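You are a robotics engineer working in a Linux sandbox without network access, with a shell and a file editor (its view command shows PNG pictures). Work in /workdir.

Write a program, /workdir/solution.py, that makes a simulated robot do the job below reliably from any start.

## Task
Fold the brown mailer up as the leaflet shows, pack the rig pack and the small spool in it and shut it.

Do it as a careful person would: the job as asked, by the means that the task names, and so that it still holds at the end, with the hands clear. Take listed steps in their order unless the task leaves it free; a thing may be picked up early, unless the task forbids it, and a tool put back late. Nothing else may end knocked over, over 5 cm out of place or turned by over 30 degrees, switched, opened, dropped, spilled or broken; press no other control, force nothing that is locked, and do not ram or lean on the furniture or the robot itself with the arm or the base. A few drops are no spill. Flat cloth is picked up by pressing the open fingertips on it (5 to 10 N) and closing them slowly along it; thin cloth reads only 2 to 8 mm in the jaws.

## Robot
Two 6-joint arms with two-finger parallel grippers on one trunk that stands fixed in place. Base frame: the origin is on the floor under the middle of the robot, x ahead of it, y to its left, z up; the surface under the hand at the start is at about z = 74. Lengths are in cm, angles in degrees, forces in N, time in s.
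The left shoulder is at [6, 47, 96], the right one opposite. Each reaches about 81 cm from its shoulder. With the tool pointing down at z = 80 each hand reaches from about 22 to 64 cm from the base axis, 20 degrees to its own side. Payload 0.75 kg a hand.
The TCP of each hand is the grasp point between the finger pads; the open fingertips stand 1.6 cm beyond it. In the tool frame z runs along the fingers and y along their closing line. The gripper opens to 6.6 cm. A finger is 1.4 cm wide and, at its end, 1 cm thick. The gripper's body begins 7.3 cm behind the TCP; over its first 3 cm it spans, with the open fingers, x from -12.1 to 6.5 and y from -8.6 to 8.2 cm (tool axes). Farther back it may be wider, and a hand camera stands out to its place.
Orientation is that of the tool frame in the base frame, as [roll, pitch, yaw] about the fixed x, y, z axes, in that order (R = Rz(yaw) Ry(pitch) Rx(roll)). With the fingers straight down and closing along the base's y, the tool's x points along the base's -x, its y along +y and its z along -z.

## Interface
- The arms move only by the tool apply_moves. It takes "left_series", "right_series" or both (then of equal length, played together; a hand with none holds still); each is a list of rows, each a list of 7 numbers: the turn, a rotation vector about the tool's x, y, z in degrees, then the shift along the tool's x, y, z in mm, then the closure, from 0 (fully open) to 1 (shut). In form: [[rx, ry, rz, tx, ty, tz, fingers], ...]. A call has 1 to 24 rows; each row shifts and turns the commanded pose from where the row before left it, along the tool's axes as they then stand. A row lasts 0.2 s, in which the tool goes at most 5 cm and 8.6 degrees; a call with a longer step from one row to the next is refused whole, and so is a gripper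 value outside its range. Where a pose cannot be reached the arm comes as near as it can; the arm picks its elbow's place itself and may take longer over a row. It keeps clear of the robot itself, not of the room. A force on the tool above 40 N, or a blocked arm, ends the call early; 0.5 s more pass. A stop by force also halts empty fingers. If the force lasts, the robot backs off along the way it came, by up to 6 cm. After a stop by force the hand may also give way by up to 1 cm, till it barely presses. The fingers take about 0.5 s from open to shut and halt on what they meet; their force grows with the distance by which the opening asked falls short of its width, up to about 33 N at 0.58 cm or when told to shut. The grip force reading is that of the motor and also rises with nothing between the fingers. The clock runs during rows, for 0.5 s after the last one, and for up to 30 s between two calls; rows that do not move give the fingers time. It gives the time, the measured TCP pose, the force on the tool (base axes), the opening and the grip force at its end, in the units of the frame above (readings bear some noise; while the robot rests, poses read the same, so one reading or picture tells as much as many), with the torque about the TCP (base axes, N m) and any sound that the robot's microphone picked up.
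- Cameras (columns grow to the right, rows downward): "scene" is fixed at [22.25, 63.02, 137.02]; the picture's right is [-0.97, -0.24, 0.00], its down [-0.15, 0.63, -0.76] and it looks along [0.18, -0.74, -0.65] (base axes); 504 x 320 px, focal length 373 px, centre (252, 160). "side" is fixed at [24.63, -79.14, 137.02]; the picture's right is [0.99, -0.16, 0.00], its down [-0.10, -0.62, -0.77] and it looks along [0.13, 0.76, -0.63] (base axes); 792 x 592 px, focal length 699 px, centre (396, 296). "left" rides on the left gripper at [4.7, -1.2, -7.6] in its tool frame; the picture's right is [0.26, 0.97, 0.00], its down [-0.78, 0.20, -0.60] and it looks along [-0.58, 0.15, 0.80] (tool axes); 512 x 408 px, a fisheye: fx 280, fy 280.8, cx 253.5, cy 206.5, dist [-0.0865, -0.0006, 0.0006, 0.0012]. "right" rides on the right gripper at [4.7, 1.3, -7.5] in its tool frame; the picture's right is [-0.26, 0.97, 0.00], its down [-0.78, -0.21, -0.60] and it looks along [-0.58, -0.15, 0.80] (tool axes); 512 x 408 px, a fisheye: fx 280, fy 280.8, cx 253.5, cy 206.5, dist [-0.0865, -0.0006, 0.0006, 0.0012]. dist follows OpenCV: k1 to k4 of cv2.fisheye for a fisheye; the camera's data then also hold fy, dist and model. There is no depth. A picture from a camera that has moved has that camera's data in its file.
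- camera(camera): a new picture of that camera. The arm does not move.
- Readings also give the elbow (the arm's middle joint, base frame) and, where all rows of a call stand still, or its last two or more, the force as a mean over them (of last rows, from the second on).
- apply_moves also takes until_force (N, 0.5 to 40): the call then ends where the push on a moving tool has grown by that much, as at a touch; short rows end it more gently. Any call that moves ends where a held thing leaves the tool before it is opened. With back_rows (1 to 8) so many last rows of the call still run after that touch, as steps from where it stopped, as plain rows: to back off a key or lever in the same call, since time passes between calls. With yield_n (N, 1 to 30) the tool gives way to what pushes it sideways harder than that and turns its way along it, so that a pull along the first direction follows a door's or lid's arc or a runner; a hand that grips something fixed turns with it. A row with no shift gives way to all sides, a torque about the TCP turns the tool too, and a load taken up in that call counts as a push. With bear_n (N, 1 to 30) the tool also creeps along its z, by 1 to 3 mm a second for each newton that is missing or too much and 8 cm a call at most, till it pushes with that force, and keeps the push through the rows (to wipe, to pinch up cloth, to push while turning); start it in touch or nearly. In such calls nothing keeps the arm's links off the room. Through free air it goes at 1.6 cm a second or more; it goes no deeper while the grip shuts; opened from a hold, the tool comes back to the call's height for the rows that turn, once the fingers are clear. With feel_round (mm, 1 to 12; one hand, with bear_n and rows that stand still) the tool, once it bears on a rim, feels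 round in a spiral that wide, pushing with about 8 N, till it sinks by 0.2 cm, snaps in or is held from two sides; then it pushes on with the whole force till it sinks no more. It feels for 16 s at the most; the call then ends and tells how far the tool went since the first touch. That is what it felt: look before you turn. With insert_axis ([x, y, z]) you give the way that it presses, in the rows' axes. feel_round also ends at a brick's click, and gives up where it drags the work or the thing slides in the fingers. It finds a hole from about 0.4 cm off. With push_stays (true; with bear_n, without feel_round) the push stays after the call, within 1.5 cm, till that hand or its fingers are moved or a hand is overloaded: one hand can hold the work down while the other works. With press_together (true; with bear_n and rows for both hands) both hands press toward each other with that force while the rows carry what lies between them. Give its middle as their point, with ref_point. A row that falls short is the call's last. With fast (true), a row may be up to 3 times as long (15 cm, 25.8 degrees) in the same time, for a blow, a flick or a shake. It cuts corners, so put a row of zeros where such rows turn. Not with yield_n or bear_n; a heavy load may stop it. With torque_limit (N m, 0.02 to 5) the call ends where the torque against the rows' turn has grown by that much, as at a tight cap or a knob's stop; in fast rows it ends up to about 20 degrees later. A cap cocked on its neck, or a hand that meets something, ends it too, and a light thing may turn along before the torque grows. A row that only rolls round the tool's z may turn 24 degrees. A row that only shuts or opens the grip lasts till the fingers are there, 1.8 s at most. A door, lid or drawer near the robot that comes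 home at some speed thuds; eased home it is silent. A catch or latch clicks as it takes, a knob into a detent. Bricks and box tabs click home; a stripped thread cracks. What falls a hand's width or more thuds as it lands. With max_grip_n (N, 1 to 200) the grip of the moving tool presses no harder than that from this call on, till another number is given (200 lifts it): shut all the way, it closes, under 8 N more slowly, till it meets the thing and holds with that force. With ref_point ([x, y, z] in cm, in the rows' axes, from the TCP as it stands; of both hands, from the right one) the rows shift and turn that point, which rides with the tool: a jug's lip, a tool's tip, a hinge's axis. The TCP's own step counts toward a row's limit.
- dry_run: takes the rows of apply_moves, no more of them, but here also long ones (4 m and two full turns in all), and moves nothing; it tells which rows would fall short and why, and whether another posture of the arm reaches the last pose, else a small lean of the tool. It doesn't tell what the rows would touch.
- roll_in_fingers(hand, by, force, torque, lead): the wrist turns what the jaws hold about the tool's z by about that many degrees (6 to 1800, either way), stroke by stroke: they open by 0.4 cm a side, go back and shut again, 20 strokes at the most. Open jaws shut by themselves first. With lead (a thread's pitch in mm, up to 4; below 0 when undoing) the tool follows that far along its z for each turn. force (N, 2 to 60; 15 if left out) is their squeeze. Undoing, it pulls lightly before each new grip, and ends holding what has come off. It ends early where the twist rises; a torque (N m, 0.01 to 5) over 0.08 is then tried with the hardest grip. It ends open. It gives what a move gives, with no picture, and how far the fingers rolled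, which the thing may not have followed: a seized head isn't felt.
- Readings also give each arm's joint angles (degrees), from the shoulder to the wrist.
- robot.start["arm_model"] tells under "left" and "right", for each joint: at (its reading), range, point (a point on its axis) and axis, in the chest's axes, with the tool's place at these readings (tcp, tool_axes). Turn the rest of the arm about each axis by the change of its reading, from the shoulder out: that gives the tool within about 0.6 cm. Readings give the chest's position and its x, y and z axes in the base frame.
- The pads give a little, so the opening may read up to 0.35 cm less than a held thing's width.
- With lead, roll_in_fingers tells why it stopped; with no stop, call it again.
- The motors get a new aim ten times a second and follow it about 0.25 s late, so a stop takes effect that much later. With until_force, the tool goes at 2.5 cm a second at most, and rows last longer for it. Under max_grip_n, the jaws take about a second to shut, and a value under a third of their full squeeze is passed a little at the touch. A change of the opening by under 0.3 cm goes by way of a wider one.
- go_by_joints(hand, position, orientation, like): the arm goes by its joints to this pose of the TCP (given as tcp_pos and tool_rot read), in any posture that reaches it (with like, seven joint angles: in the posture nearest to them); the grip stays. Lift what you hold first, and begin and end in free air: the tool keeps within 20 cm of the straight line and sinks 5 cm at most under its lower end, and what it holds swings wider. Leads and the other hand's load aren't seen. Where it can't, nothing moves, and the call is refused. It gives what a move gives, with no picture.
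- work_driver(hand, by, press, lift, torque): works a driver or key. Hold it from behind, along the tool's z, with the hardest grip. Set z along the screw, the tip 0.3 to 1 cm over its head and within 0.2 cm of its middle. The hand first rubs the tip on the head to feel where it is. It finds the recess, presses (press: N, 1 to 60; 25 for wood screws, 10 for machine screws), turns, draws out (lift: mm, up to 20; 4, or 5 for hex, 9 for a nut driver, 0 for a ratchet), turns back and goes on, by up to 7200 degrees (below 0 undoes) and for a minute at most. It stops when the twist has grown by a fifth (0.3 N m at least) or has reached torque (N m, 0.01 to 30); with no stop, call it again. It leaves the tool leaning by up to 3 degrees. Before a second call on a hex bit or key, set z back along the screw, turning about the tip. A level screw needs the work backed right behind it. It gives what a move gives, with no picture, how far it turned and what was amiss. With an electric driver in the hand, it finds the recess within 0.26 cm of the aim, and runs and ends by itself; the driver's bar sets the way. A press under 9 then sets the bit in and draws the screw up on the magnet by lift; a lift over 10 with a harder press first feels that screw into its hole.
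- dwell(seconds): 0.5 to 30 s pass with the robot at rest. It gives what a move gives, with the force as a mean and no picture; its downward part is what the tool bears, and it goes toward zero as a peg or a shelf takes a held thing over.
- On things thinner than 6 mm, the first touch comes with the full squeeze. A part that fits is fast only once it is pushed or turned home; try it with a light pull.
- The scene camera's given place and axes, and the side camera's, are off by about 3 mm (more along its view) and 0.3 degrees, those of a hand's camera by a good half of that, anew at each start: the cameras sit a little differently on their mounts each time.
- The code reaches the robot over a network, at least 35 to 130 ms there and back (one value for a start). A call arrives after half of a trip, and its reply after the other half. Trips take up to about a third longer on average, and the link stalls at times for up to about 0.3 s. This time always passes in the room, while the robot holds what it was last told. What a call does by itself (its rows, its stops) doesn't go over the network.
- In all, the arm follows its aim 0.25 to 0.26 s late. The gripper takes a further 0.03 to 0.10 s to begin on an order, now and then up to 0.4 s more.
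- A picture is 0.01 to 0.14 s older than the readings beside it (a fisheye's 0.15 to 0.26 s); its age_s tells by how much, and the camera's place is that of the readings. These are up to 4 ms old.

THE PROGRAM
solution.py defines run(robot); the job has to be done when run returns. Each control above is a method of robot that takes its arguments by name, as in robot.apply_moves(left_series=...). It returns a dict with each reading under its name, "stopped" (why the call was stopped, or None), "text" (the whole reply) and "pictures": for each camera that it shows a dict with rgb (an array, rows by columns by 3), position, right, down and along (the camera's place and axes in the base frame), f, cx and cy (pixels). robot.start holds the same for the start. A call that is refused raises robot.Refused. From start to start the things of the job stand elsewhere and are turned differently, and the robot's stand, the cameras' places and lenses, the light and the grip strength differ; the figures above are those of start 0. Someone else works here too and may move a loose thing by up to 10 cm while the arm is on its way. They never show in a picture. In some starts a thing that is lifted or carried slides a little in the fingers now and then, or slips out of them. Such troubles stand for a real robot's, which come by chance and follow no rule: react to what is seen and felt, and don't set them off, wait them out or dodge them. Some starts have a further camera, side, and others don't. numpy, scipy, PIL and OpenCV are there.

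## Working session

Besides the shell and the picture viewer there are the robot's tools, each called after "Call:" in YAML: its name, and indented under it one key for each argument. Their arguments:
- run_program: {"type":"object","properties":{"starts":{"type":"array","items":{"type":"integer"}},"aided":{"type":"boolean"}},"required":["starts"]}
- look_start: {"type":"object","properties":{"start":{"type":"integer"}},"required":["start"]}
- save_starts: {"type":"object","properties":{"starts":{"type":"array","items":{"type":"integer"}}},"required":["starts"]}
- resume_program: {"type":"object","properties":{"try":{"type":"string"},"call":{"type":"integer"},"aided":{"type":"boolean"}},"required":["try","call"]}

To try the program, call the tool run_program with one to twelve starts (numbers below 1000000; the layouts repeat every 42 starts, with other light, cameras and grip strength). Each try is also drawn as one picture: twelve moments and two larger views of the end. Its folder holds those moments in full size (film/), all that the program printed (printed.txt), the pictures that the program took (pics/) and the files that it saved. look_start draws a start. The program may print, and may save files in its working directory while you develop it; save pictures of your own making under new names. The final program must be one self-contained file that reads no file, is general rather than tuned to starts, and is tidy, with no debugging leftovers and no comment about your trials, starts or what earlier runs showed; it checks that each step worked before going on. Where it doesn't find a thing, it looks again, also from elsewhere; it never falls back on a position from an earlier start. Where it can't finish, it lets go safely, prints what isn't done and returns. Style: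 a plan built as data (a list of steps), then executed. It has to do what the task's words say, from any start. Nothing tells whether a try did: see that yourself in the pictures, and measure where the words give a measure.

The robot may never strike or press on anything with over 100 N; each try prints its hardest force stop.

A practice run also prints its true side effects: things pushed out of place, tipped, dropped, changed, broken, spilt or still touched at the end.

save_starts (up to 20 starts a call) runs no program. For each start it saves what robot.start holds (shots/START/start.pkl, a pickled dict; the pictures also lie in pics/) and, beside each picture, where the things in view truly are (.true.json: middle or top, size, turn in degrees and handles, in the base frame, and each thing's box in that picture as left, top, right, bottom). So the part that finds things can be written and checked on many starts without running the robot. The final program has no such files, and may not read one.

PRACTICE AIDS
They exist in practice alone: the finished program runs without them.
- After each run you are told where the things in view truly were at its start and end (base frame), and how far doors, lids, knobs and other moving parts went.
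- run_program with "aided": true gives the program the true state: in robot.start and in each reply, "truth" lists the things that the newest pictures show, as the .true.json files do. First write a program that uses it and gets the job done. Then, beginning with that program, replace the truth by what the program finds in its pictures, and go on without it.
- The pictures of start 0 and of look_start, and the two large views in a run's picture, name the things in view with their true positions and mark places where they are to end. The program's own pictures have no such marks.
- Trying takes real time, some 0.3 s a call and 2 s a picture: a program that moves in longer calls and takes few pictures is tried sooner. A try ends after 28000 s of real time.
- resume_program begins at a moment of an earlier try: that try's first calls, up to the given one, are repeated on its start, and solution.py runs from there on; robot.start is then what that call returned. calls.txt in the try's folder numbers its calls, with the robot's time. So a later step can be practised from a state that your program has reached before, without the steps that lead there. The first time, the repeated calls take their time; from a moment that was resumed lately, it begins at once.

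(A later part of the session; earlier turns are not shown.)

```bash
cd /workdir; cat parts/5_job.py
```

```text
# ---------------------------------------------------------------- the moves, as ways

SPINS = range(0, 360, 30)
MIDDLE = -1.5   # where along the mailer the lid is shut


def straddle_ways(box, name, along, spin, lean, top, tilt, press=19, width=None):
    """Raise a flat panel a little: one finger presses beside its hinge, the other
    squeezes its edge, and the hand tips over about the first one."""
    hinge, azimuth, size = ((along, -5.15), 90, 5.8) if name == 'front' else ((-8.5, along), 0, 4.8)
    reach = size * cosd(box[name]) + CARD / 2 * sind(box[name])
    inset = np.clip(6.15 - reach, .45, .5 + max(box[name], 0) / 25)
    span, tight = min(OPEN, reach + inset + .9), reach + inset - .3
    inward, foot = box.R @ heading(azimuth), box.at(*hinge, 0)

    def at(angle, apart, force, gap, up=0, rows=1):
        across = inward * cosd(angle) - EZ * sind(angle)
        if angle >= 0:
            p = foot + (inset + .85) * inward + CARD * EZ - (apart / 2 + .85) * across
        else:
            p = foot + inset * inward + max(CARD, (apart + .85) * sind(-angle)) * EZ - apart / 2 * across
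        return Way(p + (up + .67 * abs(sind(lean))) * EZ, box.tool(azimuth, angle, azimuth + spin, lean), gap,
                   -force * EZ, rows)
    width, gap = width or tight, tight - 1.1
    last = width - .012 * top
    return ([at(tilt - .5, span, 0, span, 1.5 + size * sind(box[name])), at(tilt - .5, span, 0, span, .6),
             at(tilt, span, press, span, rows=3)], [at(tilt, tight, press, gap, rows=2)],
            [at(angle, width - .012 * angle, press, gap) for angle in np.arange(1, top + 1, 5.)],
            [at(top, last, 0, gap, .3, 2), at(top - 5, last, 0, OPEN, 1), at(0, OPEN, 0, OPEN, 1.5), at(0, OPEN, 0, OPEN, 6)])


def pinch_ways(box, first, name, at, depth, azimuth, sign, slack):
    """Fork a panel, some way in from its edge, and shut on it so that it turns to the first state."""
    p, R = first.pinch(name, at, azimuth, sign)
    edge, up, shut = at + depth * heading(azimuth)[:2], first.panel(name)[0][:, 2], []
    for state in [box] + box.toward(first):
        gap = depth * abs(np.tan(np.radians(first[name] - state[name])))
        shut.append(Way(p + state.on(name, *edge) - first.on(name, *edge) + up * gap / 2, R, gap + CARD, box=state))
    p, gap = shut[0].p, min(shut[0].gap + 2 * slack, OPEN)
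    return ([Way(p - (depth + 2) * R[:, 2], R, gap), Way(p, touch=1)],
            [replace(shut[0], rows=2)] + shut[1:] + [Way(gap=0, rows=2)])


def push_ways(box, name, point, top, rest, axes, shun=()):
    """The shut fingertips push a panel over to the angle top and let it come back."""
    def at(angle, off=0):
        state, R = box.folded(**{name: angle}), axes(angle)
        p = touching(state, name, point, R, off)
        return Way(np.r_[p[:2], max(p[2], TABLE + lowest(R) + .3)], R, 0, box=state, shun=shun)
    first, last = at(box[name], 1.2), at(rest, 1)
    return ([replace(first, p=first.p - 6 * first.R[:, 2]), first] + [at(a) for a in np.linspace(box[name], top, 14)],
            [at(a) for a in np.linspace(top, rest + 8, 6)] + [last, replace(last, p=last.p - 6 * last.R[:, 2])])


def front_ways(box, along, under, spin, aside, top, rest):
    """The shut fingertips push the front wall over from behind its upper edge, hard near the end."""
    def at(angle, off=0):
        state, tilt = box.folded(front=angle), np.interp(angle, (40, 80), (under, 10))
        R, depth = turn(-aside * box.R[:, 1]) @ box.tool(270, tilt, spin), np.interp(angle, (25, 45), (1, 1.4))
        p = behind(state.on('front', along, -10.95, -CARD / 2), box.R[:, 1], EZ, max(angle, 77 - tilt), depth, R, 0, off)
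        push = unit(state.panel('front')[0][:, 2] - EZ) * np.interp(angle, (132, 150), (0, 20))
        return Way(np.r_[p[:2], max(p[2], TABLE + lowest(R) + .1)], R, 0, push, box=state)
    sweep = lambda a, b, step: [at(angle) for angle in np.linspace(a, b, int(abs(b - a) / step) + 2)]
    first, last = at(box['front'], 1.3), at(rest, 1)
    return ([replace(first, p=first.p + 5 * EZ), first] + sweep(box['front'], top, 8),
            sweep(top, rest + 4, 10) + [last, replace(last, p=last.p + 6 * EZ)])


def recline_ways(box, azimuth, spin, top):
    """The shut fingertips bend the lid back by the end of the tuck flap."""
    def at(angle, off=0):
        state, R = box.folded(lid=angle), box.tool(azimuth, 20, spin)
        edge = state.on('tuck', -2, 26.2, CARD / 2)
        return Way(behind(edge, box.R[:, 1], EZ, 180 - box['back'] - angle, 2.6, R, 0, off), R, 0, box=state)
    first, last = at(box['lid'], 2), at(.45 * top, 1.5)
    return ([replace(first, p=first.p + 4 * EZ), first] + [at(a) for a in np.linspace(box['lid'], top, 9)],
            [at(a) for a in np.linspace(top, top / 2, 4)] + [last, replace(last, p=last.p + 4 * EZ)])


def astride(box, side, along, spin, lean, thickness=1., height=1.):
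    """The hand's pose with a finger on either side of a side wall."""
    return box.at(SIDE[side] * (8.98 - thickness / 2), along, height), box.tool(0, 0, spin, lean)


def side_angles(side, outer=0, top=0, inner=0):
    return {'outer' + side: outer, 'top' + side: top, 'inner' + side: inner}


def side_outcomes(side):
    """A side that is latched, one that has sprung half open, one that is stuck on the way, and a flap that got away."""
    return [{**side_angles(side, *flap), 'front_ear' + side: ears, 'back_ear' + side: ears} for *flap, ears in
            ((90, 79, 100, 90), (51, 54, 62, 82), (51, 37, 67, 82), (85, 48, 82, 86), (51, 54, 38, 82), (51, 54, 15, 82),
             (51, 30, 30, 82), (52, 38, -35, 82), (30, 15, 15, 82), (10, 3, 3, 82))]


def side_ways(side, along, spin, lean, raised, level, under, depths):
    """One finger scoops the side flap up and rolls it over; the other stays outside the wall.
    The mailer goes from raised to level meanwhile; the finger comes in below the angle under, and
    so deep that the flap's edge need not slide up it, where it may catch.
    A flap that has sprung half open is first set upright by the outer finger."""
    sign = SIDE[side]
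    outer, top, inner = (raised[name] for name in side_angles(side))
    # The three hinges' angles, the hand's tilt and opening, and how far under the flap's edge the finger is.
    keys = np.array([[under, top, inner, 42, 0, depths[0]], [25, top + 3, inner + 3, 36, 0, depths[1]],
                     [50, top + 8, inner + 8, 20, 0, depths[2]], [85, top + 18, inner + 18, 12, 2.5, 2.6],
                     [90, 45, 45, 12, 5.6, 2], [90, 55, 55, 9, 5.2, 1.7], [90, 68, 67, 3, 4, 1.7]])
    sprung = outer > 30 and top + inner > 60
    if sprung:
        keys[:5] = np.linspace([outer - 12, top, inner, 38, 6.4, 1.7], [90, top, inner, 30, 6.4, 1.7], 5)
    elif outer > 22:
        keys[:3, 0] = np.maximum(keys[:3, 0], outer + np.array([-12, 5, 15]))
    states, ways = [raised] * 5 + raised.toward(level, count=8) + [level] * 12, []
    for t, box in zip(np.arange(25) / 4, states):
        *angles, tilt, gap, depth = (np.interp(t, range(7), column) for column in keys.T)
        state, tilt = box.folded(**side_angles(side, *angles)), tilt + box['tip']
        R = box.tool(90 - 90 * sign, tilt, spin, lean * np.clip(t - 1.4, 0, 1))
        edge = state.on('inner' + side, sign * 20.95, along, -CARD / 2)
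        p = behind(edge, -sign * box.R[:, 0], box.R[:, 2], max(sum(angles), 80 - tilt), depth, R, gap + 1e-6)
        if sprung and t <= 4:
            p = state.on('outer' + side, sign * 13.1, along, -CARD / 2) + gap / 2 * R[:, 1] * np.sign(R[2, 1])
        if not (sprung and 4 < t < 5):
            ways.append(Way(np.r_[p[:2], max(p[2], TABLE + .9)], R, gap, step=9, box=state))
    outside = replace(ways[0], p=ways[0].p + 3.5 * sign * raised.R[:, 0], step=3)
    return ([replace(outside, p=outside.p + 5 * EZ), outside, ways[0]], ways[1:17],
            ways[17:] + [Way(*astride(level, side, along, spin, lean, 3.8), 3.8, rows=3, box=ways[-1].box)])


def held_middle(R):
    """From the fingertips to the middle of an item that they hold."""
    return (THICK / 2 - lowest(R) - .35) * R[:, 2] / R[2, 2]


def pack_ways(box, item, place, slot, gate, grasp, spin, lean):
    """Pick an item up from above, take it round the lid and lay it in the mailer with the jaws across its width.
    At the end it goes a little to the left, out of the way of the lid's right wing."""
    R0 = hand_axes(0, 0, grasp, lean)
    swing = wrap(box.pose[2] + spin - grasp)
    R1 = turn(EZ * swing) @ R0
    p0, p1 = place[:3] - held_middle(R0), box.at(slot, 0, CARD + .9 + THICK / 2) - held_middle(R1)
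    lifted, above = p0 + 3.5 * EZ, p1 + 7.4 * (EZ - .5 * R1[:, 2]) / (1 - .5 * R1[2, 2])
    p2 = p1 - .75 * box.R[:, 0]
    gate = np.r_[box.at(gate, -1, 0)[:2], above[2]]
    held, brushed = partial(Way, gap=item.width, touch=-1), box.folded(lid=box['lid'] - 10)
    return ([Way(p0 - 8 * R0[:, 2], R0, OPEN), Way(p0, step=1.5)],
            [held(lifted, step=1.5)] + [held(lifted + (gate - lifted) * [part, part, min(1, 2 * part)],
                                             turn(EZ * swing * part) @ R0) for part in np.arange(1, 7) / 6],
            [held((gate + above) / 2), held(above, rows=3), Way(p1, step=1.2, box=brushed, shun=('topL', 'topR')),
             Way(p2, rows=3, box=brushed, shun=('topL', 'topR'))],
            [Way(gap=item.width + .35, rows=4, box=brushed), Way(p2 + (above - p1) / 4, step=1), Way(gap=4, rows=3), Way(above),
             Way(above + 5 * EZ, gap=OPEN)])


def clasp(box, name, point, R, slack=OPEN, off=0):
    """One finger touches a flap of the lid near a point; the other keeps some slack behind the lid."""
    normal = box.panel('lid')[0][:, 2]
    sign = np.sign(R[:, 1] @ normal)
    ahead, tip = sign * R[:, 1], touching(box, name, point, R, off, FINGER * [1, sign, 1])
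    gap = min(OPEN, max((tip - box.on('lid', 0, 16, -CARD / 2)) @ normal, 0) / (ahead @ normal) + slack)
    return Way(tip - gap / 2 * ahead, R, gap, box=box)


def on_wing(box, side, slope, sign, angle, *more):
    """The hand comes along the lid from one side and clasps that wing, folded to an angle."""
    R = box.pinch('lid', (0, 0), 90 - SIDE[side] * (90 - slope), sign)[1]
    return clasp(box.folded(**{'wing' + side: angle}), 'wing' + side, (SIDE[side] * 11.5, 16.7), R, *more)


def wing_ways(box, side, slope, sign, top):
    """One finger brings a wing round, and the jaws squeeze it toward the lid. Then they let it go."""
    at, start = partial(on_wing, box, side, slope, sign), min(box['wing' + side], 110)
    first, last = at(start, OPEN, 1.3), at(92, OPEN, .8)
    return ([replace(first, p=first.p - 3 * first.R[:, 2]), first] + [at(angle) for angle in np.linspace(start, 120, 12)] +
            [at(angle, slack) for angle, slack in zip(np.linspace(128, top, 6), (2, 1.2, .6, .3, 0, 0))],
            [replace(at(angle, slack), rows=2) for angle, slack in ((145, .5), (125, 1), (105, 1.5))] +
            [last, replace(last, p=last.p - 3 * last.R[:, 2])])


def on_corner(box, spin, lean, lid, tuck, tilt=-23, slack=OPEN, sink=0, off=0):
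    """The hand comes from above and clasps the corner between the lid and the tuck flap."""
    way = clasp(box.folded(lid=lid, tuck=tuck), 'tuck', (MIDDLE, 24.75), box.tool(270, tilt, spin, lean), slack, off)
    return replace(way, p=way.p + sink * way.R[:, 2])


def curl_ways(box, lean, spin):
    """One finger curls the tuck flap over, and the other comes to rest on the lid."""
    at = partial(on_corner, box, spin, lean, box['lid'])
    first = at(box['tuck'], off=1.5)
    return ([replace(first, p=first.p - 2.5 * first.R[:, 2]), first] + [at(tuck) for tuck in np.linspace(box['tuck'], 100, 10)] +
            [at(104, slack=.8, sink=.3), at(108, slack=0, sink=.4)])


def shut_ways(box, lean, spin):
    """The jaws squeeze the corner and take the tuck flap down behind the front wall. Then the front finger
    lets it go while the rear one presses the lid home. The lid's slope counts from the vertical."""
    upright, tight = 90 - box['back'], 3.8

    def pressing(slope, tilt, gap, push):
        state, across = box.folded(lid=upright + slope, tuck=100), box.R[:, 1] * cosd(tilt) + EZ * sind(tilt)
        p = state.on('lid', MIDDLE, 16.8, -CARD / 2) - max(gap, 4.2) / 2 * across + .67 * abs(sind(lean)) * EZ
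        return Way(p, box.tool(270, tilt, spin, lean), gap, -push * EZ, box=state)
    down = [replace(on_corner(box, spin, lean, upright + slope, 116, slope - 32, 0, .4), gap=tight)
            for slope in np.linspace(box['lid'] - upright, 64, 12)]
    home = [pressing(*key) for key in ((69, 24, tight, 1), (72, 14, tight, 2), (77, 3, 4.9, 3), (83, -6, 5.6, 4), (89, -6, 5.6, 11))]
    return ([replace(down[0], rows=6)] + down[1:] + home,
            [replace(home[-1], p=home[-1].p + rise * EZ, push=NOTHING, rows=2) for rise in (1, 8)])


def prop_ways(box, along, azimuth, tilt, spin):
    """The shut fingertips come to stand against the back wall."""
    R = box.tool(azimuth, tilt, spin)
    clear, against = (touching(box, 'back', (along, 9.2), R, off) for off in (2, -.15))
    return [[Way(clear + box.R @ [13 - along, 1, 2], R, 0), Way(clear), Way(against, step=.8, rows=3)]]


# ---------------------------------------------------------------- the steps

# Where the mailer is best worked on.
FOLDING, BOXING, TIPPED, CLOSING, SHUTTING = (36, 19, -82), (35, 17, -106), (32, 13, -90), (31, 9.5, -92), (31.5, 9.5, -96)
UPRIGHT = 88.5  # a wall that leans in at all stops the side wall's top strip
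LEAN = 18       # of the lid, as it goes from the right hand to the left
# The opening, the downward push and the inward tilts with which a side wall's tab is worked into its slot.
ROCKING = [(0, 5, (8, 0, 8)), (.65, 3, (4, -2, 5)), (0, 12, (-5, 11)), (.85, 3, (4, -1, 4)), (0, 18, (-2, 14, 0, 14)),
           (.5, 8, (-4, 8, -4, 8))]
SIGHTS = [((9, -4, 16), 0, 15, 180), ((8, -4, 9), 0, 40, 180), ((5, -6, 14), 50, 30, 150),
          ((12, -2, 11), -40, 30, 210), ((10, -5, 12), 20, 25, 230), ((12, -3, 15), 0, 35, 130)]
LOOKOUTS = [(38, -18, 96), (50, -8, 96), (32, 0, 98), (34, -34, 96)]


class Job(Hands):
    def __init__(self, robot):
        super().__init__(robot)
        self.round, self.attempt, self.presses = 0, 0, 0
        self.tilts = {'back_earL': -2.5, 'front': -2.3}
        self.latched, self.seated, self.fetched, self.packed = set(), set(), set(), set()

    def overview(self, x=35, y=8):
        self.park(self.right)
        self.travel(self.left, self.left.posture(np.array([x, y, 100.]), frame(-EZ, EY)), OPEN)
        return [self.eyes.view(name) for name in self.eyes.fixed + ['left']]

    def find_again(self):
        try:
            self.look(odds=6)
        except Stuck:
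            self.overview()
            self.look(odds=6)

    def survey(self):
        """Find the blank, learn the arms' and cameras' errors from it, and map the table."""
        eyes = self.eyes
        eyes.forget()
        views = (self.overview(30, 8 + 10 * (self.attempt - 1)) if self.attempt else
< truncated lines 253-460 >
... and rolls it over."""
        key, (scoop, lift, roll) = self.begin(self.left, lambda *key: side_ways('L', *key, self.box, self.box, 9, (1.7, 2.3, 2.6)),
                                              product((-.4, -1.1), (180, 0), (8, 0, 14)), side_angles('L'))
        level = self.box.folded(back=UPRIGHT - self.round)
        self.maybe(*side_outcomes('L'))
        self.lead(self.right, level.folded(tip=-5, lift=1.05) if level['outerL'] < 30 else level)
        self.go(self.left, *scoop)
        self.lead(self.right, level, push=16)
        self.go(self.left, *lift, *roll, sliding=True)
        self.latch(self.left, 'L', *key)

    def close_right(self):
        """The left hand sets the tipped mailer down while the right raises the flap, and then makes way."""
        left, right = self.left, self.right
        there = self.station(CLOSING, self.box.folded(tip=0, lift=0, **side_angles('R', 90, 90, 90)))
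        plan = lambda *key: side_ways('R', *key, self.box, self.box.moved(there).folded(tip=0, lift=0), -10, (3.1, 3, 2.8))
        keys = list(product((-.4,), (180, 0), (14, 8, 20, 0, -10)))
        self.present(right, plan, keys, side_angles('R'), self.tipped())
        key, (scoop, lift, roll) = self.begin(right, plan, keys, side_angles('R'))
        self.maybe(*side_outcomes('R'))
        self.go(right, *scoop)
        held = [Way(*self.grips[left].pose(way.box), step=9) for way in lift]
        self.rig.play({right: right.path(lift, 20), left: left.path(held, 20)})
        self.box = lift[-1].box
        self.let_go(left)
        self.go(left, Way(left.pose(left.want)[0] + 1.5 * EZ - 7 * self.box.R[:, 0]))
        self.go(right, *roll, sliding=True)
        self.latch(right, 'R', *key)

    def latch(self, arm, side, along, spin, lean):
        """Squeeze the double wall and rock the hand, now hard, now lightly, till the tab drops into its slot."""
        box, clicks = self.box, self.rig.clicks
        p, upright = astride(box, side, along, spin, lean)
        self.box = box.folded(**side_outcomes(side)[0], front=87, back=UPRIGHT)
        self.go(arm, Way(p, upright, 0, rows=2), Way(rows=2), sliding=True)
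        for gap, push, tilts in ROCKING:
            self.go(arm, *[Way(p, box.tool(90 + 90 * SIDE[side], tilt, spin, lean), gap, -push * EZ, 3) for tilt in tilts],
                    sliding=True)
            if self.rig.clicks > clicks:
                self.latched.add(side)
                break
        self.go(arm, Way(p, upright, push=NOTHING, rows=2), Way(gap=3, rows=3), Way(p + 7.5 * EZ), sliding=True)
        self.look()

    def latch_again(self, side):
        key = self.over_wall(self.hand(side), side)
        self.maybe(*side_outcomes(side))
        self.latch(self.hand(side), side, *key)

    def seat(self, side):
        """Press a side wall's top strip, so that its tab goes all the way into the base."""
        arm, clicks = self.hand(side), self.rig.clicks
        if self.box['outer' + side] < 75:
            raise Stuck('the side has sprung open')

        def plan(*key):
            p, R = astride(self.box, side, *key, 1.05, 6.15)
            return [[Way(p + 2.5 * EZ, R, 0), Way(p + .5 * EZ), Way(p, push=-(28 + 3 * self.attempt) * EZ, rows=4), Way(rows=3),
                     Way(p + .3 * EZ, push=NOTHING, rows=2), Way(p + 5 * EZ)]]
        _, (ways,) = self.begin(arm, plan, product((-.4,), (180, 0), (8, 14, 0, 20)))
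        self.box = self.box.folded(**side_angles(side, 90, 93, 86))
        self.maybe(*side_outcomes(side)[1:3], *[side_angles(side, 90, 66, 112)] * (side not in self.latched))
        self.go(arm, *ways)
        self.look()
        clicked = side in self.latched or self.rig.clicks > clicks
        if self.box['outer' + side] > 82 and (clicked or self.attempt and self.box['top' + side] > 84):
            self.seated.add(side)
            self.settled.update(side_outcomes(side)[0], **side_angles(side, 90, 91, 88))
        if len(self.seated) == 2:
            self.settled.update(front=87, back=UPRIGHT)

    def over_wall(self, arm, side, *states):
        """Set the open fingers astride a side wall, in a way that allows for these states."""
        def plan(*key):
            p, R = astride(self.box, side, *key)
            return [[Way(p + 7.5 * EZ, R, 3.4), Way(p)],
                    [Way(*astride(state, side, *key), 1, box=state) for state in self.box.toward(*states)[::3]]]
        if states or not self.holds('back'):
            self.park(self.other(arm))
        key, (ways, _) = self.begin(arm, plan, product((-1,), (180, 0), (14, 7, 0, -7)),
                                    [*side_angles(side), 'front_ear' + side, 'back_ear' + side], 3)
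        self.go(arm, *ways)
        return key

    def tipped(self):
        """States with the right end in the air, those that suit the right arm best first."""
        ranked = sorted(product((0, -2, 3), (0, 2, 4, 7), (0, -12, 12), (0, 2, 4)),
                        key=lambda change: length(np.multiply(change, [1, 1, .25, .8])))
        return [self.box.moved(np.add(TIPPED, change[:3])).folded(tip=10, lift=change[3]) for change in ranked]

    def tip_up(self):
        """Raise the mailer's right end by its left wall."""
        key = self.over_wall(self.left, 'L', self.box.folded(tip=10), self.tipped()[0], self.box.moved(CLOSING))
        self.grips[self.left] = Grip('wall', lambda box: astride(box, 'L', *key), 3, 6.5)
        self.go(self.left, Way(gap=0, rows=4))
        self.lead(self.left, self.box.folded(tip=10))

    def spot(self, item):
        """Where an item lies, if a camera sees it now."""
        places = (item.spot(self.eyes.view(name)) for name in ['right'] + self.eyes.fixed)
        return next((place for place in places if place is not None and
                     (item.name in self.fetched or not self.box.contains(place[:3]))), None)

    def find_item(self, item):
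        for lookout in [None] + LOOKOUTS:
            if lookout:
                self.travel(self.right, self.right.posture(np.array(lookout), hand_axes(270, 15, 90)), OPEN)
            place = self.spot(item)
            if place is not None:
                return place
        raise Stuck(f'the {item.name} is not to be seen')

    def pack(self, item):
        self.park(self.left)
        place = self.find_item(item)
        if not self.box.contains(place[:3]):
            self.fetch(item, place)
            place = self.find_item(item)
        if self.box.contains(place[:3]):
            self.packed.add(item.name)

    def fetch(self, item, place):
        """Pick an item up and lay it in the mailer."""
        arm, slot = self.right, item.slot
        plan = lambda *key: pack_ways(self.box, item, place, slot, *key)
        for _ in range(4):
            keys = ranked((20, 28), range(0, 360, 20) if item.round else (place[3], place[3] + 180), (270, 90),
                          (0, 8, -8, 15, -15, 21, -21, 27, -27, 33, -33))
            gate, grasp, *key = self.approach(arm, plan, keys, ['boards'], 1)
            before, place = place, self.spot(item)
            if place is None:
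                raise Stuck(f'the {item.name} is not where it was')
            twist = 0 if item.round else wrap(2 * (place[3] - grasp)) / 2
            if length(place[:2] - before[:2]) < 1.5 and abs(twist) < 10:
                break
        else:
            raise Stuck(f'the {item.name} does not stay in its place')
        key = gate, grasp + twist, *key
        place = self.grasp(item, place, plan(*key)[0][0].R)
        self.fetched.add(item.name)
        self.go(arm, *[replace(way, gap=0) for way in plan(*key)[1]])
        self.look()
        slot -= self.off_middle(item) @ self.box.R[:, 0]
        _, _, enter, leave = plan(*key)
        self.go(arm, *[replace(way, gap=0) for way in enter])
        self.go(arm, *leave)

    def grasp(self, item, place, R):
        """Stop just over an item, shift the open jaws till the hand's camera sees it between them, and take it."""
        arm, trim = self.right, NOTHING
        for _ in range(3):
            self.go(arm, Way(place[:3] - held_middle(R) - 3.2 * R[:, 2] + trim, R, OPEN, step=1.5), free=True)
            seen, tips = item.spot(self.eyes.view('right'), place[2] - THICK / 2), arm.pose(arm.q)[0]
            if seen is not None and length(seen[:2] - place[:2]) > 2:
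                raise Stuck(f'the {item.name} is not where it was')
            place, trim = place if seen is None else seen, (arm.pose(arm.want)[0] - tips) @ R[:, 1] * R[:, 1]
            if abs((place[:3] - tips) @ R[:, 1]) < .17:
                break
        self.go(arm, Way(place[:3] - held_middle(R) + trim, step=1))
        if (arm.pose(arm.q)[0] - arm.pose(arm.want)[0])[2] > .85:
            raise Stuck(f'a finger has come down on the {item.name}')
        self.go(arm, Way(gap=0, rows=4))
        if abs(arm.width - item.width) > .6:
            raise Stuck(f'the hand missed the {item.name}')
        return place

    def off_middle(self, item):
        """How far an item sits from its proper place in the right hand."""
        p, R = self.right.pose(self.right.q)
        middle = p + held_middle(R)
        seen = item.spot(self.eyes.view('right'), middle[2] - THICK / 2)
        return NOTHING if seen is None or length(seen[:3] - middle) > 2.5 else seen[:3] - middle

    def hold_lid(self):
        """The left hand pinches the lid across the flat wing, sets it upright and slides the mailer to its last place."""
        self.park(self.right)
        there = self.station(SHUTTING, self.box.folded(lid=0))
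        route = lambda box: [box.folded(lid=0, wingL=0), box.folded(lid=0, wingL=0).moved(there)]
        keys = [(180 - slope, 7.3 / cosd(slope)) for slope in (4, 10, 18)]
        self.pinch(self.left, 'lid', (-5.3, 17.8), keys, route, slack=3, but=['wingL', 'tuck'])
        self.maybe(dict(lid=-45))
        self.lead(self.left, *route(self.box))
        self.look()

    def hold_down(self):
        """Where that wing is already folded, the left hand presses the left wall down instead."""
        def plan(tilt, spin):
            R = self.box.tool(180, tilt, spin)
            p = self.box.at(-8.2, -3.8, 6.1 + lowest(R))
            return [[Way(p + 2 * EZ - 3 * self.box.R[:, 0], R, 0), Way(p + .8 * EZ), Way(p, push=-16 * EZ, rows=3)]]
        self.park(self.right)
        _, (ways,) = self.begin(self.left, plan, ranked((22, 30, 40), (90, 270, 0, 180)), ['wingL'])
        self.go(self.left, *ways)
        self.grips[self.left] = Grip('strip', None, 0, 5)

    def clasp_lid(self):
        """The right hand folds its wing on to the lid and takes the lid over by it. A lid that has been shut before is bent back."""
        def plan(*key):
            leaning = [on_wing(self.box.folded(lid=lid), 'R', *key, angle) for lid, angle in ((0, 178), (LEAN, 178), (LEAN, 100))]
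            return wing_ways(self.box, 'R', *key, 178)[0], leaning
        arm = self.right
        key, (over, _) = self.begin(arm, plan, ranked((14, 18, 8, 23), (1, -1)), ['wingR', 'lid', 'tuck'])
        self.maybe(wingR=(0, 105))
        self.go(arm, *over, Way(gap=0, rows=3), sliding=True)
        self.go(arm, Way(gap=.4, rows=3), Way(gap=0, rows=3), sliding=True)
        pose = lambda box: attrgetter('p', 'R')(on_wing(box, 'R', *key, 178, 0))
        self.grips[arm] = Grip('wing', pose, after=dict(wingR=102), leave=lambda box: wing_ways(box, 'R', *key, 178)[1])
        if not .45 < arm.width < 1.3:
            raise Stuck('the right wing got away')
        self.box, self.others = self.box.folded(wingR=174), []
        if self.box['lid'] > LEAN:
            self.lead(arm, self.box.folded(lid=-12), bearing=3)
            self.wait(2)
        self.let_go(self.left)
        self.set_lid(self.shutting(2)[0])

    def shutting(self, lid):
        """States in which the lid may be shut, the best first."""
        there = self.station(SHUTTING, self.box.folded(lid=0))
        return [self.box.moved(there + [0, *shift]).folded(lid=lid, **LEVEL) for shift in
                ((0, 0), (0, 5), (2, 0), (2, 5), (0, -4), (0, 10), (-2, 8), (4, 5))]

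    def set_lid(self, state):
        """The right hand takes the mailer to a state by its lid, and keeps it down on the table."""
        self.lead(self.right, state, push=5, bearing=2)
        self.look()

    def fold_wing(self):
        top = 162 + 5 * self.attempt
        self.push(self.left, 'wingL', lambda *key: wing_ways(self.box, 'L', *key, top), product((10, 4, 18), (1, -1)), 3, 93,
                  but=['lid', 'tuck'])

    def curl_tuck(self):
        """The left hand folds the tuck flap and takes the lid over by its corner."""
        plan = lambda *key: (curl_ways(self.box, *key), *shut_ways(self.box, *key))
        move = self.left, plan, ranked((12, 9, 15, 6), (90,), cost=.05), ['tuck', 'lid', 'wingR']
        self.set_lid(self.suited(*move, self.shutting(LEAN)))
        key, (curl, _, _) = self.begin(*move)
        self.maybe(tuck=(0, 66))
        self.go(self.left, *curl, sliding=True)
        self.grips[self.left] = Grip('corner', None, OPEN, 6, dict(tuck=60), key=key)
        self.box = self.box.folded(tuck=108)
        self.let_go(self.right)
        self.look()

    def prop(self):
        """The right hand stands behind the mailer, which would slide away as the corner is squeezed."""
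        plan = lambda *key: prop_ways(self.box, *key)
        room, _, key, _, _ = self.choose(self.right, plan, ranked((0, 1.5, 3, 5), (18, 25), (50, 60, 70), SPINS, cost=.15), ['back'], 1)
        if room > -.4:
            _, (ways,) = self.begin(self.right, plan, [key], ['back'], 1)
            self.go(self.right, *ways)
            self.grips[self.right] = Grip('prop', None, 0, 6)

    def tuck_in(self):
        """The left hand shuts the lid, with the tuck flap inside the front wall."""
        shut, leave = shut_ways(self.box, *self.grips.pop(self.left).key)
        self.maybe(*(dict(lid=lid, tuck=64) for lid in (0, 15, 32, 49)), dict(lid=49, tuck=36), dict(lid=73, tuck=100))
        self.box = self.box.folded(lid=88, tuck=90)
        self.go(self.left, *shut, squeeze=8, sliding=True)
        self.wait(4)
        self.go(self.left, *leave, sliding=True)
        self.park(self.right)
        self.look()

    def press_lid(self):
        def plan(spin):
            p, R = self.box.at(0, -3.3, 6.25), self.box.tool(0, 0, spin)
            return [[Way(p + 6 * EZ, R, 0), Way(p + 2.4 * EZ), Way(p, step=.5), Way(push=-(12 + 5 * self.attempt) * EZ, rows=5),
                     Way(rows=3), Way(p + .4 * EZ, push=NOTHING, rows=2), Way(p + 8 * EZ)]]
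        _, (ways,) = self.begin(self.left, plan, product((0, 90, 180, 270)), ['lid', 'tuck'])
        self.box = self.box.folded(lid=90, tuck=90)
        self.maybe(dict(lid=49, tuck=68), lid=(62, 90))
        self.go(self.left, *ways[:-2])
        self.wait(4)
        self.go(self.left, *ways[-2:])
        self.presses += 1
        self.look()
```

```bash
cd /workdir; sed -n 245,462p parts/5_job.py
```

```text
            self.overview()
            self.look(odds=6)

    def survey(self):
        """Find the blank, learn the arms' and cameras' errors from it, and map the table."""
        eyes = self.eyes
        eyes.forget()
        views = (self.overview(30, 8 + 10 * (self.attempt - 1)) if self.attempt else
                 [eyes.view(name, picture) for name, picture in self.rig.robot.start['pictures'].items()])
        found = eyes.find_blank(views)
        if not found.good:
            raise Stuck('the blank is not to be seen')
        self.box = found.box
        for view in views:
            eyes.sight(view, self.box)
        for arm in (self.right, self.left):
            self.park(self.other(arm))
            for sight in SIGHTS:
                self.travel(arm, self.sighting(arm, *sight), OPEN)
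                views.append(eyes.view(arm.name))
                if eyes.sight(views[-1], self.box):
                    eyes.calibrate(self.box, [eyes.cameras[arm.name]])
            if sum(view.camera.arm is arm for view, _, _ in eyes.shots) < 5:
                raise Stuck(f'the {arm.name} camera does not agree with the others')
        self.box = blank = eyes.calibrate(self.box, list(eyes.cameras.values()))
        views += self.overview()
        eyes.settle(views)
        if eyes.find_blank(views[-1 - len(eyes.fixed):]).box.apart(blank) > 1.5:
            raise Stuck('the blank was moved')
        self.table = Table(views, blank)

    def sighting(self, arm, place, azimuth, tilt, spin):
        """A posture that looks at the blank from the arm's own side, as near as the arm gets."""
        sign, facing = MIRROR[arm.name], Box([*self.box.pose[:2], -90])
        p = facing.at(sign * place[0], *place[1:])
        R = facing.tool(90 - sign * (90 + azimuth), tilt, spin)
        for back in range(0, 40, 2):
            q = arm.posture(p + back * unit((SHOULDER[arm.name] - p) * [.3, 1, 0]) + [max(30 - p[0], 0), 0, 0], R)
            if q is not None and leeway(q) > 8:
                return q
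        raise Stuck('the blank is out of reach')

    def folding(self):
        """Where the walls are folded up: there the left hand has to fit between the front wall and the stand."""
        arm, ideal = self.left, Box(FOLDING)
        way = straddle_ways(ideal, 'front', 3, 0, 0, 0, -2.5)[0][-1]
        as_read = hand_points(*arm.pose(arm.posture(way.p, way.R), np.zeros(12)), OPEN) - 3 * EZ
        return self.station(FOLDING, self.box, (as_read - [*FOLDING[:2], 0]) @ ideal.R)

    def boxing(self):
        return self.station(BOXING, self.box.folded(back=80, back_earL=0))

    def drag(self):
        """Two pressing fingertips take the flat blank along, about two thirds as far as they go."""
        there = self.folding()

        def part():
            off = there - self.box.pose
            return self.box.moved(self.box.pose + off * min(1, 10 / length(off[:2]), 20 / max(abs(off[2]), 1)))

        def plan(x, spin):
            box, goal = self.box, part()
            p, R = box.at(x, 0, CARD), box.tool(0, 0, spin)
            end = p + (goal.at(x, 0, CARD) - p) / .68
            return ([Way(p + 7 * EZ, R, OPEN), Way(p + .8 * EZ), Way(p, push=-12 * EZ, rows=2)],
                    [Way(end, turn(EZ * (goal.pose[2] - box.pose[2]) / .6) @ R, step=1.5),
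                     Way(end + .5 * EZ, push=NOTHING), Way(end + 9 * EZ)])
        _, (down, along) = self.begin(self.left, plan, product((-1, -5, 3), (0, 180)))
        self.go(self.left, *down)
        self.rig.bear(self.left, 12)
        self.go(self.left, *along)
        self.box = part()
        self.look()

    def ratchet(self, name, along):
        """One stroke that bends a flat panel further up; it springs back by more than half. After a stroke
        that only slid the blank, the inner finger is set lower; after one that missed the edge, the outer one."""
        arm, angle = self.left, self.box[name]
        force, top = 11, 41 if name != 'front' else 31 if angle < 7 else 36
        plan = lambda spin, lean, *felt: straddle_ways(self.box, name, along, spin, lean, top, self.tilts[name], *felt)
        key, (down, _, _, _) = self.begin(arm, plan, product((0, 180), (0, 15) if name != 'front' else (0,)), [name])
        self.go(arm, *down)
        press = self.rig.bear(arm, 18)
        self.go(arm, *plan(*key, press)[1], squeeze=force)
        before, (_, _, lift, leave) = self.box, plan(*key, press, arm.width)
        self.box = self.box.folded(**{name: angle + 10})
        self.maybe(**{name: (0, 56)})
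        self.go(arm, *lift, squeeze=force, sliding=True)
        self.go(arm, *leave, squeeze=force, sliding=True)
        self.look()
        if self.box[name] < angle + 5 < 20:
            self.tilts[name] = np.clip(self.tilts[name] + (.8 if self.box.apart(before) > .7 else -.6), -4, -.5)

    def pinch(self, arm, name, at, keys, route, first=0, slack=.9, but=(), push=None):
        """Pinch a panel and lead the mailer along a route. A key tells the azimuth from which the hand
        comes and how far from there the edge is; first is the panel's turn as the fingers shut."""
        def plan(azimuth, depth, sign):
            start = self.box.folded(**{name: self.box[name] + first})
            states = [start] + start.toward(*route(start))
            return (*pinch_ways(self.box, start, name, np.array(at), depth, azimuth, sign, slack),
                    [Way(*state.pinch(name, at, azimuth, sign), box=state) for state in states[::3] + states[-1:]])
        (azimuth, depth, sign), (fork, shut, lead) = self.begin(
            arm, plan, [(*key, sign) for key in keys for sign in (1, -1)], [name, *but])
        self.go(arm, *fork, free=True)
        self.grips[arm] = Grip(name, partial(Box.pinch, name=name, at=at, azimuth=azimuth, sign=sign), back=max(depth + 2, 5))
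        self.go(arm, *shut, sliding=True)
        if not self.holds(name):
            raise Stuck(f'the {arm.name} hand missed the {name}')
        self.box = lead[0].box
        if push:
            self.lead(arm, *route(self.box), push=push)
            self.look()

    def carry(self):
        """Slide the blank to its place by the raised ear."""
        there = self.folding()

        def route(box):
            up = box.folded(back_earL=88)
            return [up.folded(lift=.5), up.moved(there).folded(lift=.5), up.moved(there).folded(back_earL=52)]
        self.pinch(self.left, 'back_earL', (-11.1, 7.7), [(180, 2.2), (200, 2.3), (160, 2.3)], route, 15)
        self.maybe(back_earL=(18, 60))
        self.lead(self.left, *route(self.box))
        self.let_go(self.left)
        self.box = self.box.folded(back_earL=46)
        self.look()

    def push(self, arm, name, plan, keys, seconds, rest, but=(), **also):
        """Push a panel over, give its crease time to set, and let it spring back."""
        _, (over, back) = self.begin(arm, plan, keys, [name, *but], 1.2)
        before, self.box = self.box, self.box.folded(**{name: rest}, **also)
        near = {other: (self.box[other] - 14, self.box[other] + 14) for other in [*also, *over[0].shun] if self.box[other] > 0}
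        self.maybe(**{name: sorted((before[name], rest * 1.15))}, **near)
        self.go(arm, *over, sliding=True)
        self.wait(seconds)
        self.go(arm, *back, sliding=True)
        self.look()

    def crease_front(self):
        """The right hand presses the right flap on the table while the left folds the front wall far over.
        The nearer the two are to one line, the less the blank turns away."""
        def plan(x, tilt, spin):
            R = self.box.tool(0, tilt, spin)
            p = self.box.at(x, 2.5, CARD + lowest(R))
            return [[Way(p + 6 * EZ, R, 0), Way(p + .8 * EZ), Way(p, push=-18 * EZ, rows=3)]]
        keys = ranked((11.5, 13, 15, 17.5, 19.7), (45, 35, 52), (0, 180, 270))
        _, (ways,) = self.begin(self.right, plan, keys, enough=.9)
        self.go(self.right, *ways)
        self.grips[self.right] = Grip('flap', None, 0)
        self.rig.bear(self.right, 20)
        self.push(self.left, 'front', lambda *key: front_ways(self.box, 6.8, *key, 157, 88), ranked((19, 14, 9, 4), SPINS, (0, 15), cost=.45), 6, 88,
                  front_earL=-14, front_earR=-14)
        self.park(self.right)

    def raise_back(self):
        """Roll the back wall far over by its ear, then slide the mailer to its next place."""
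        self.park(self.right)
        there = self.boxing()

        def route(box):
            up = box.moved([39, np.clip(box.pose[1], 17, 22), -67]).folded(back=95, back_earL=0)
            roll = [up, up.folded(back=136, back_earL=-17), up] if box['back'] < 55 else []
            light = (roll or [box])[-1].folded(back=80, back_earL=0, lift=.7)
            return roll + [light, light.moved(there), light.moved(there).folded(lift=0)]
        keys = [(180 - slope, 2.2) for slope in (22, 28, 36)]
        self.pinch(self.left, 'back_earL', (-10.9, 8.6), keys, route, max(58 - self.box['back_earL'] - self.box['back'], 0), .7)
        states = route(self.box)
        self.maybe(*(dict(back=angle, back_earL=max(44 - angle, 3)) for angle in range(0, 85, 14)))
        if len(states) > 3:
            self.lead(self.left, *states[:2])
            self.wait(5)
        self.lead(self.left, *states[-4:])
        self.let_go(self.left)
        self.box = self.box.folded(back=73, back_earL=5)
        self.look()

    def hold_back(self):
        """The right hand pinches the back wall from its right end, sets it upright and presses it down."""
        keys = [(slope, 6 / cosd(slope)) for slope in (26, 30, 33, 36)]
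        self.pinch(self.right, 'back', (7.2, 8.6), keys, lambda box: [box.folded(back=UPRIGHT)], slack=1.5,
                   but=['back_earR', 'lid', 'wingR'], push=16)

    def recline(self):
        """Bend the lid back out of the way. Its wing may catch behind the right hand till that lets go."""
        _, (over, back) = self.begin(self.left, lambda *key: recline_ways(self.box, *key, -84),
                                     product((270, 235), SPINS), ['tuck'])
        self.box = self.box.folded(lid=-78, wingR=38)
        self.maybe(*(dict(lid=lid, wingR=-.4 * lid) for lid in range(-63, 1, 14)))
        self.grips[self.right].after = dict(lid=-46, wingR=22)
        self.go(self.left, *over)
        self.wait(2)
        self.go(self.left, *back)
        self.look()

    def fold_ear(self, name):
        sign, back = SIDE[name[-1]], name.startswith('back')

        def plan(lean, spin):
            def axes(angle):
                part = np.clip((angle - 15) / 55, 0, 1) if back else 1
                return self.box.tool(90 - sign * (90 + lean[0] * part), 48 + (lean[1] - 48) * part, spin)
            point = (sign * 11.8, 6.6) if back else (sign * 11.7, -6.6)
            return push_ways(self.box, name, point, 156 + 2 * self.attempt, 80, axes, [twin])
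        twin = ('front_ear' if back else 'back_ear') + name[-1]
        leans = [(35, 40), (35, 25), (0, 35), (70, 35), (70, 25)] if back else [(15, 38), (30, 38), (0, 38), (35, 27), (60, 30)]
        keys, sagged = ranked(leans, SPINS), dict(front=78) if name == 'front_earL' else {}
        if sign > 0:
            self.present(self.right, plan, keys, [name], self.tipped())
        self.push(self.hand(name[-1]), name, plan, keys, 3, 86, **sagged)

    def right_front(self):
        """Set the front wall upright."""
        self.push(self.left, 'front', lambda spin: front_ways(self.box, -3.5, 4, spin, 0, 97, 82), product(SPINS), 1, 88)

    def close_left(self):
        """The right hand raises the mailer so that the left gets under the flap and rolls it over."""
        key, (scoop, lift, roll) = self.begin(self.left, lambda *key: side_ways('L', *key, self.box, self.box, 9, (1.7, 2.3, 2.6)),
                                              product((-.4, -1.1), (180, 0), (8, 0, 14)), side_angles('L'))
```

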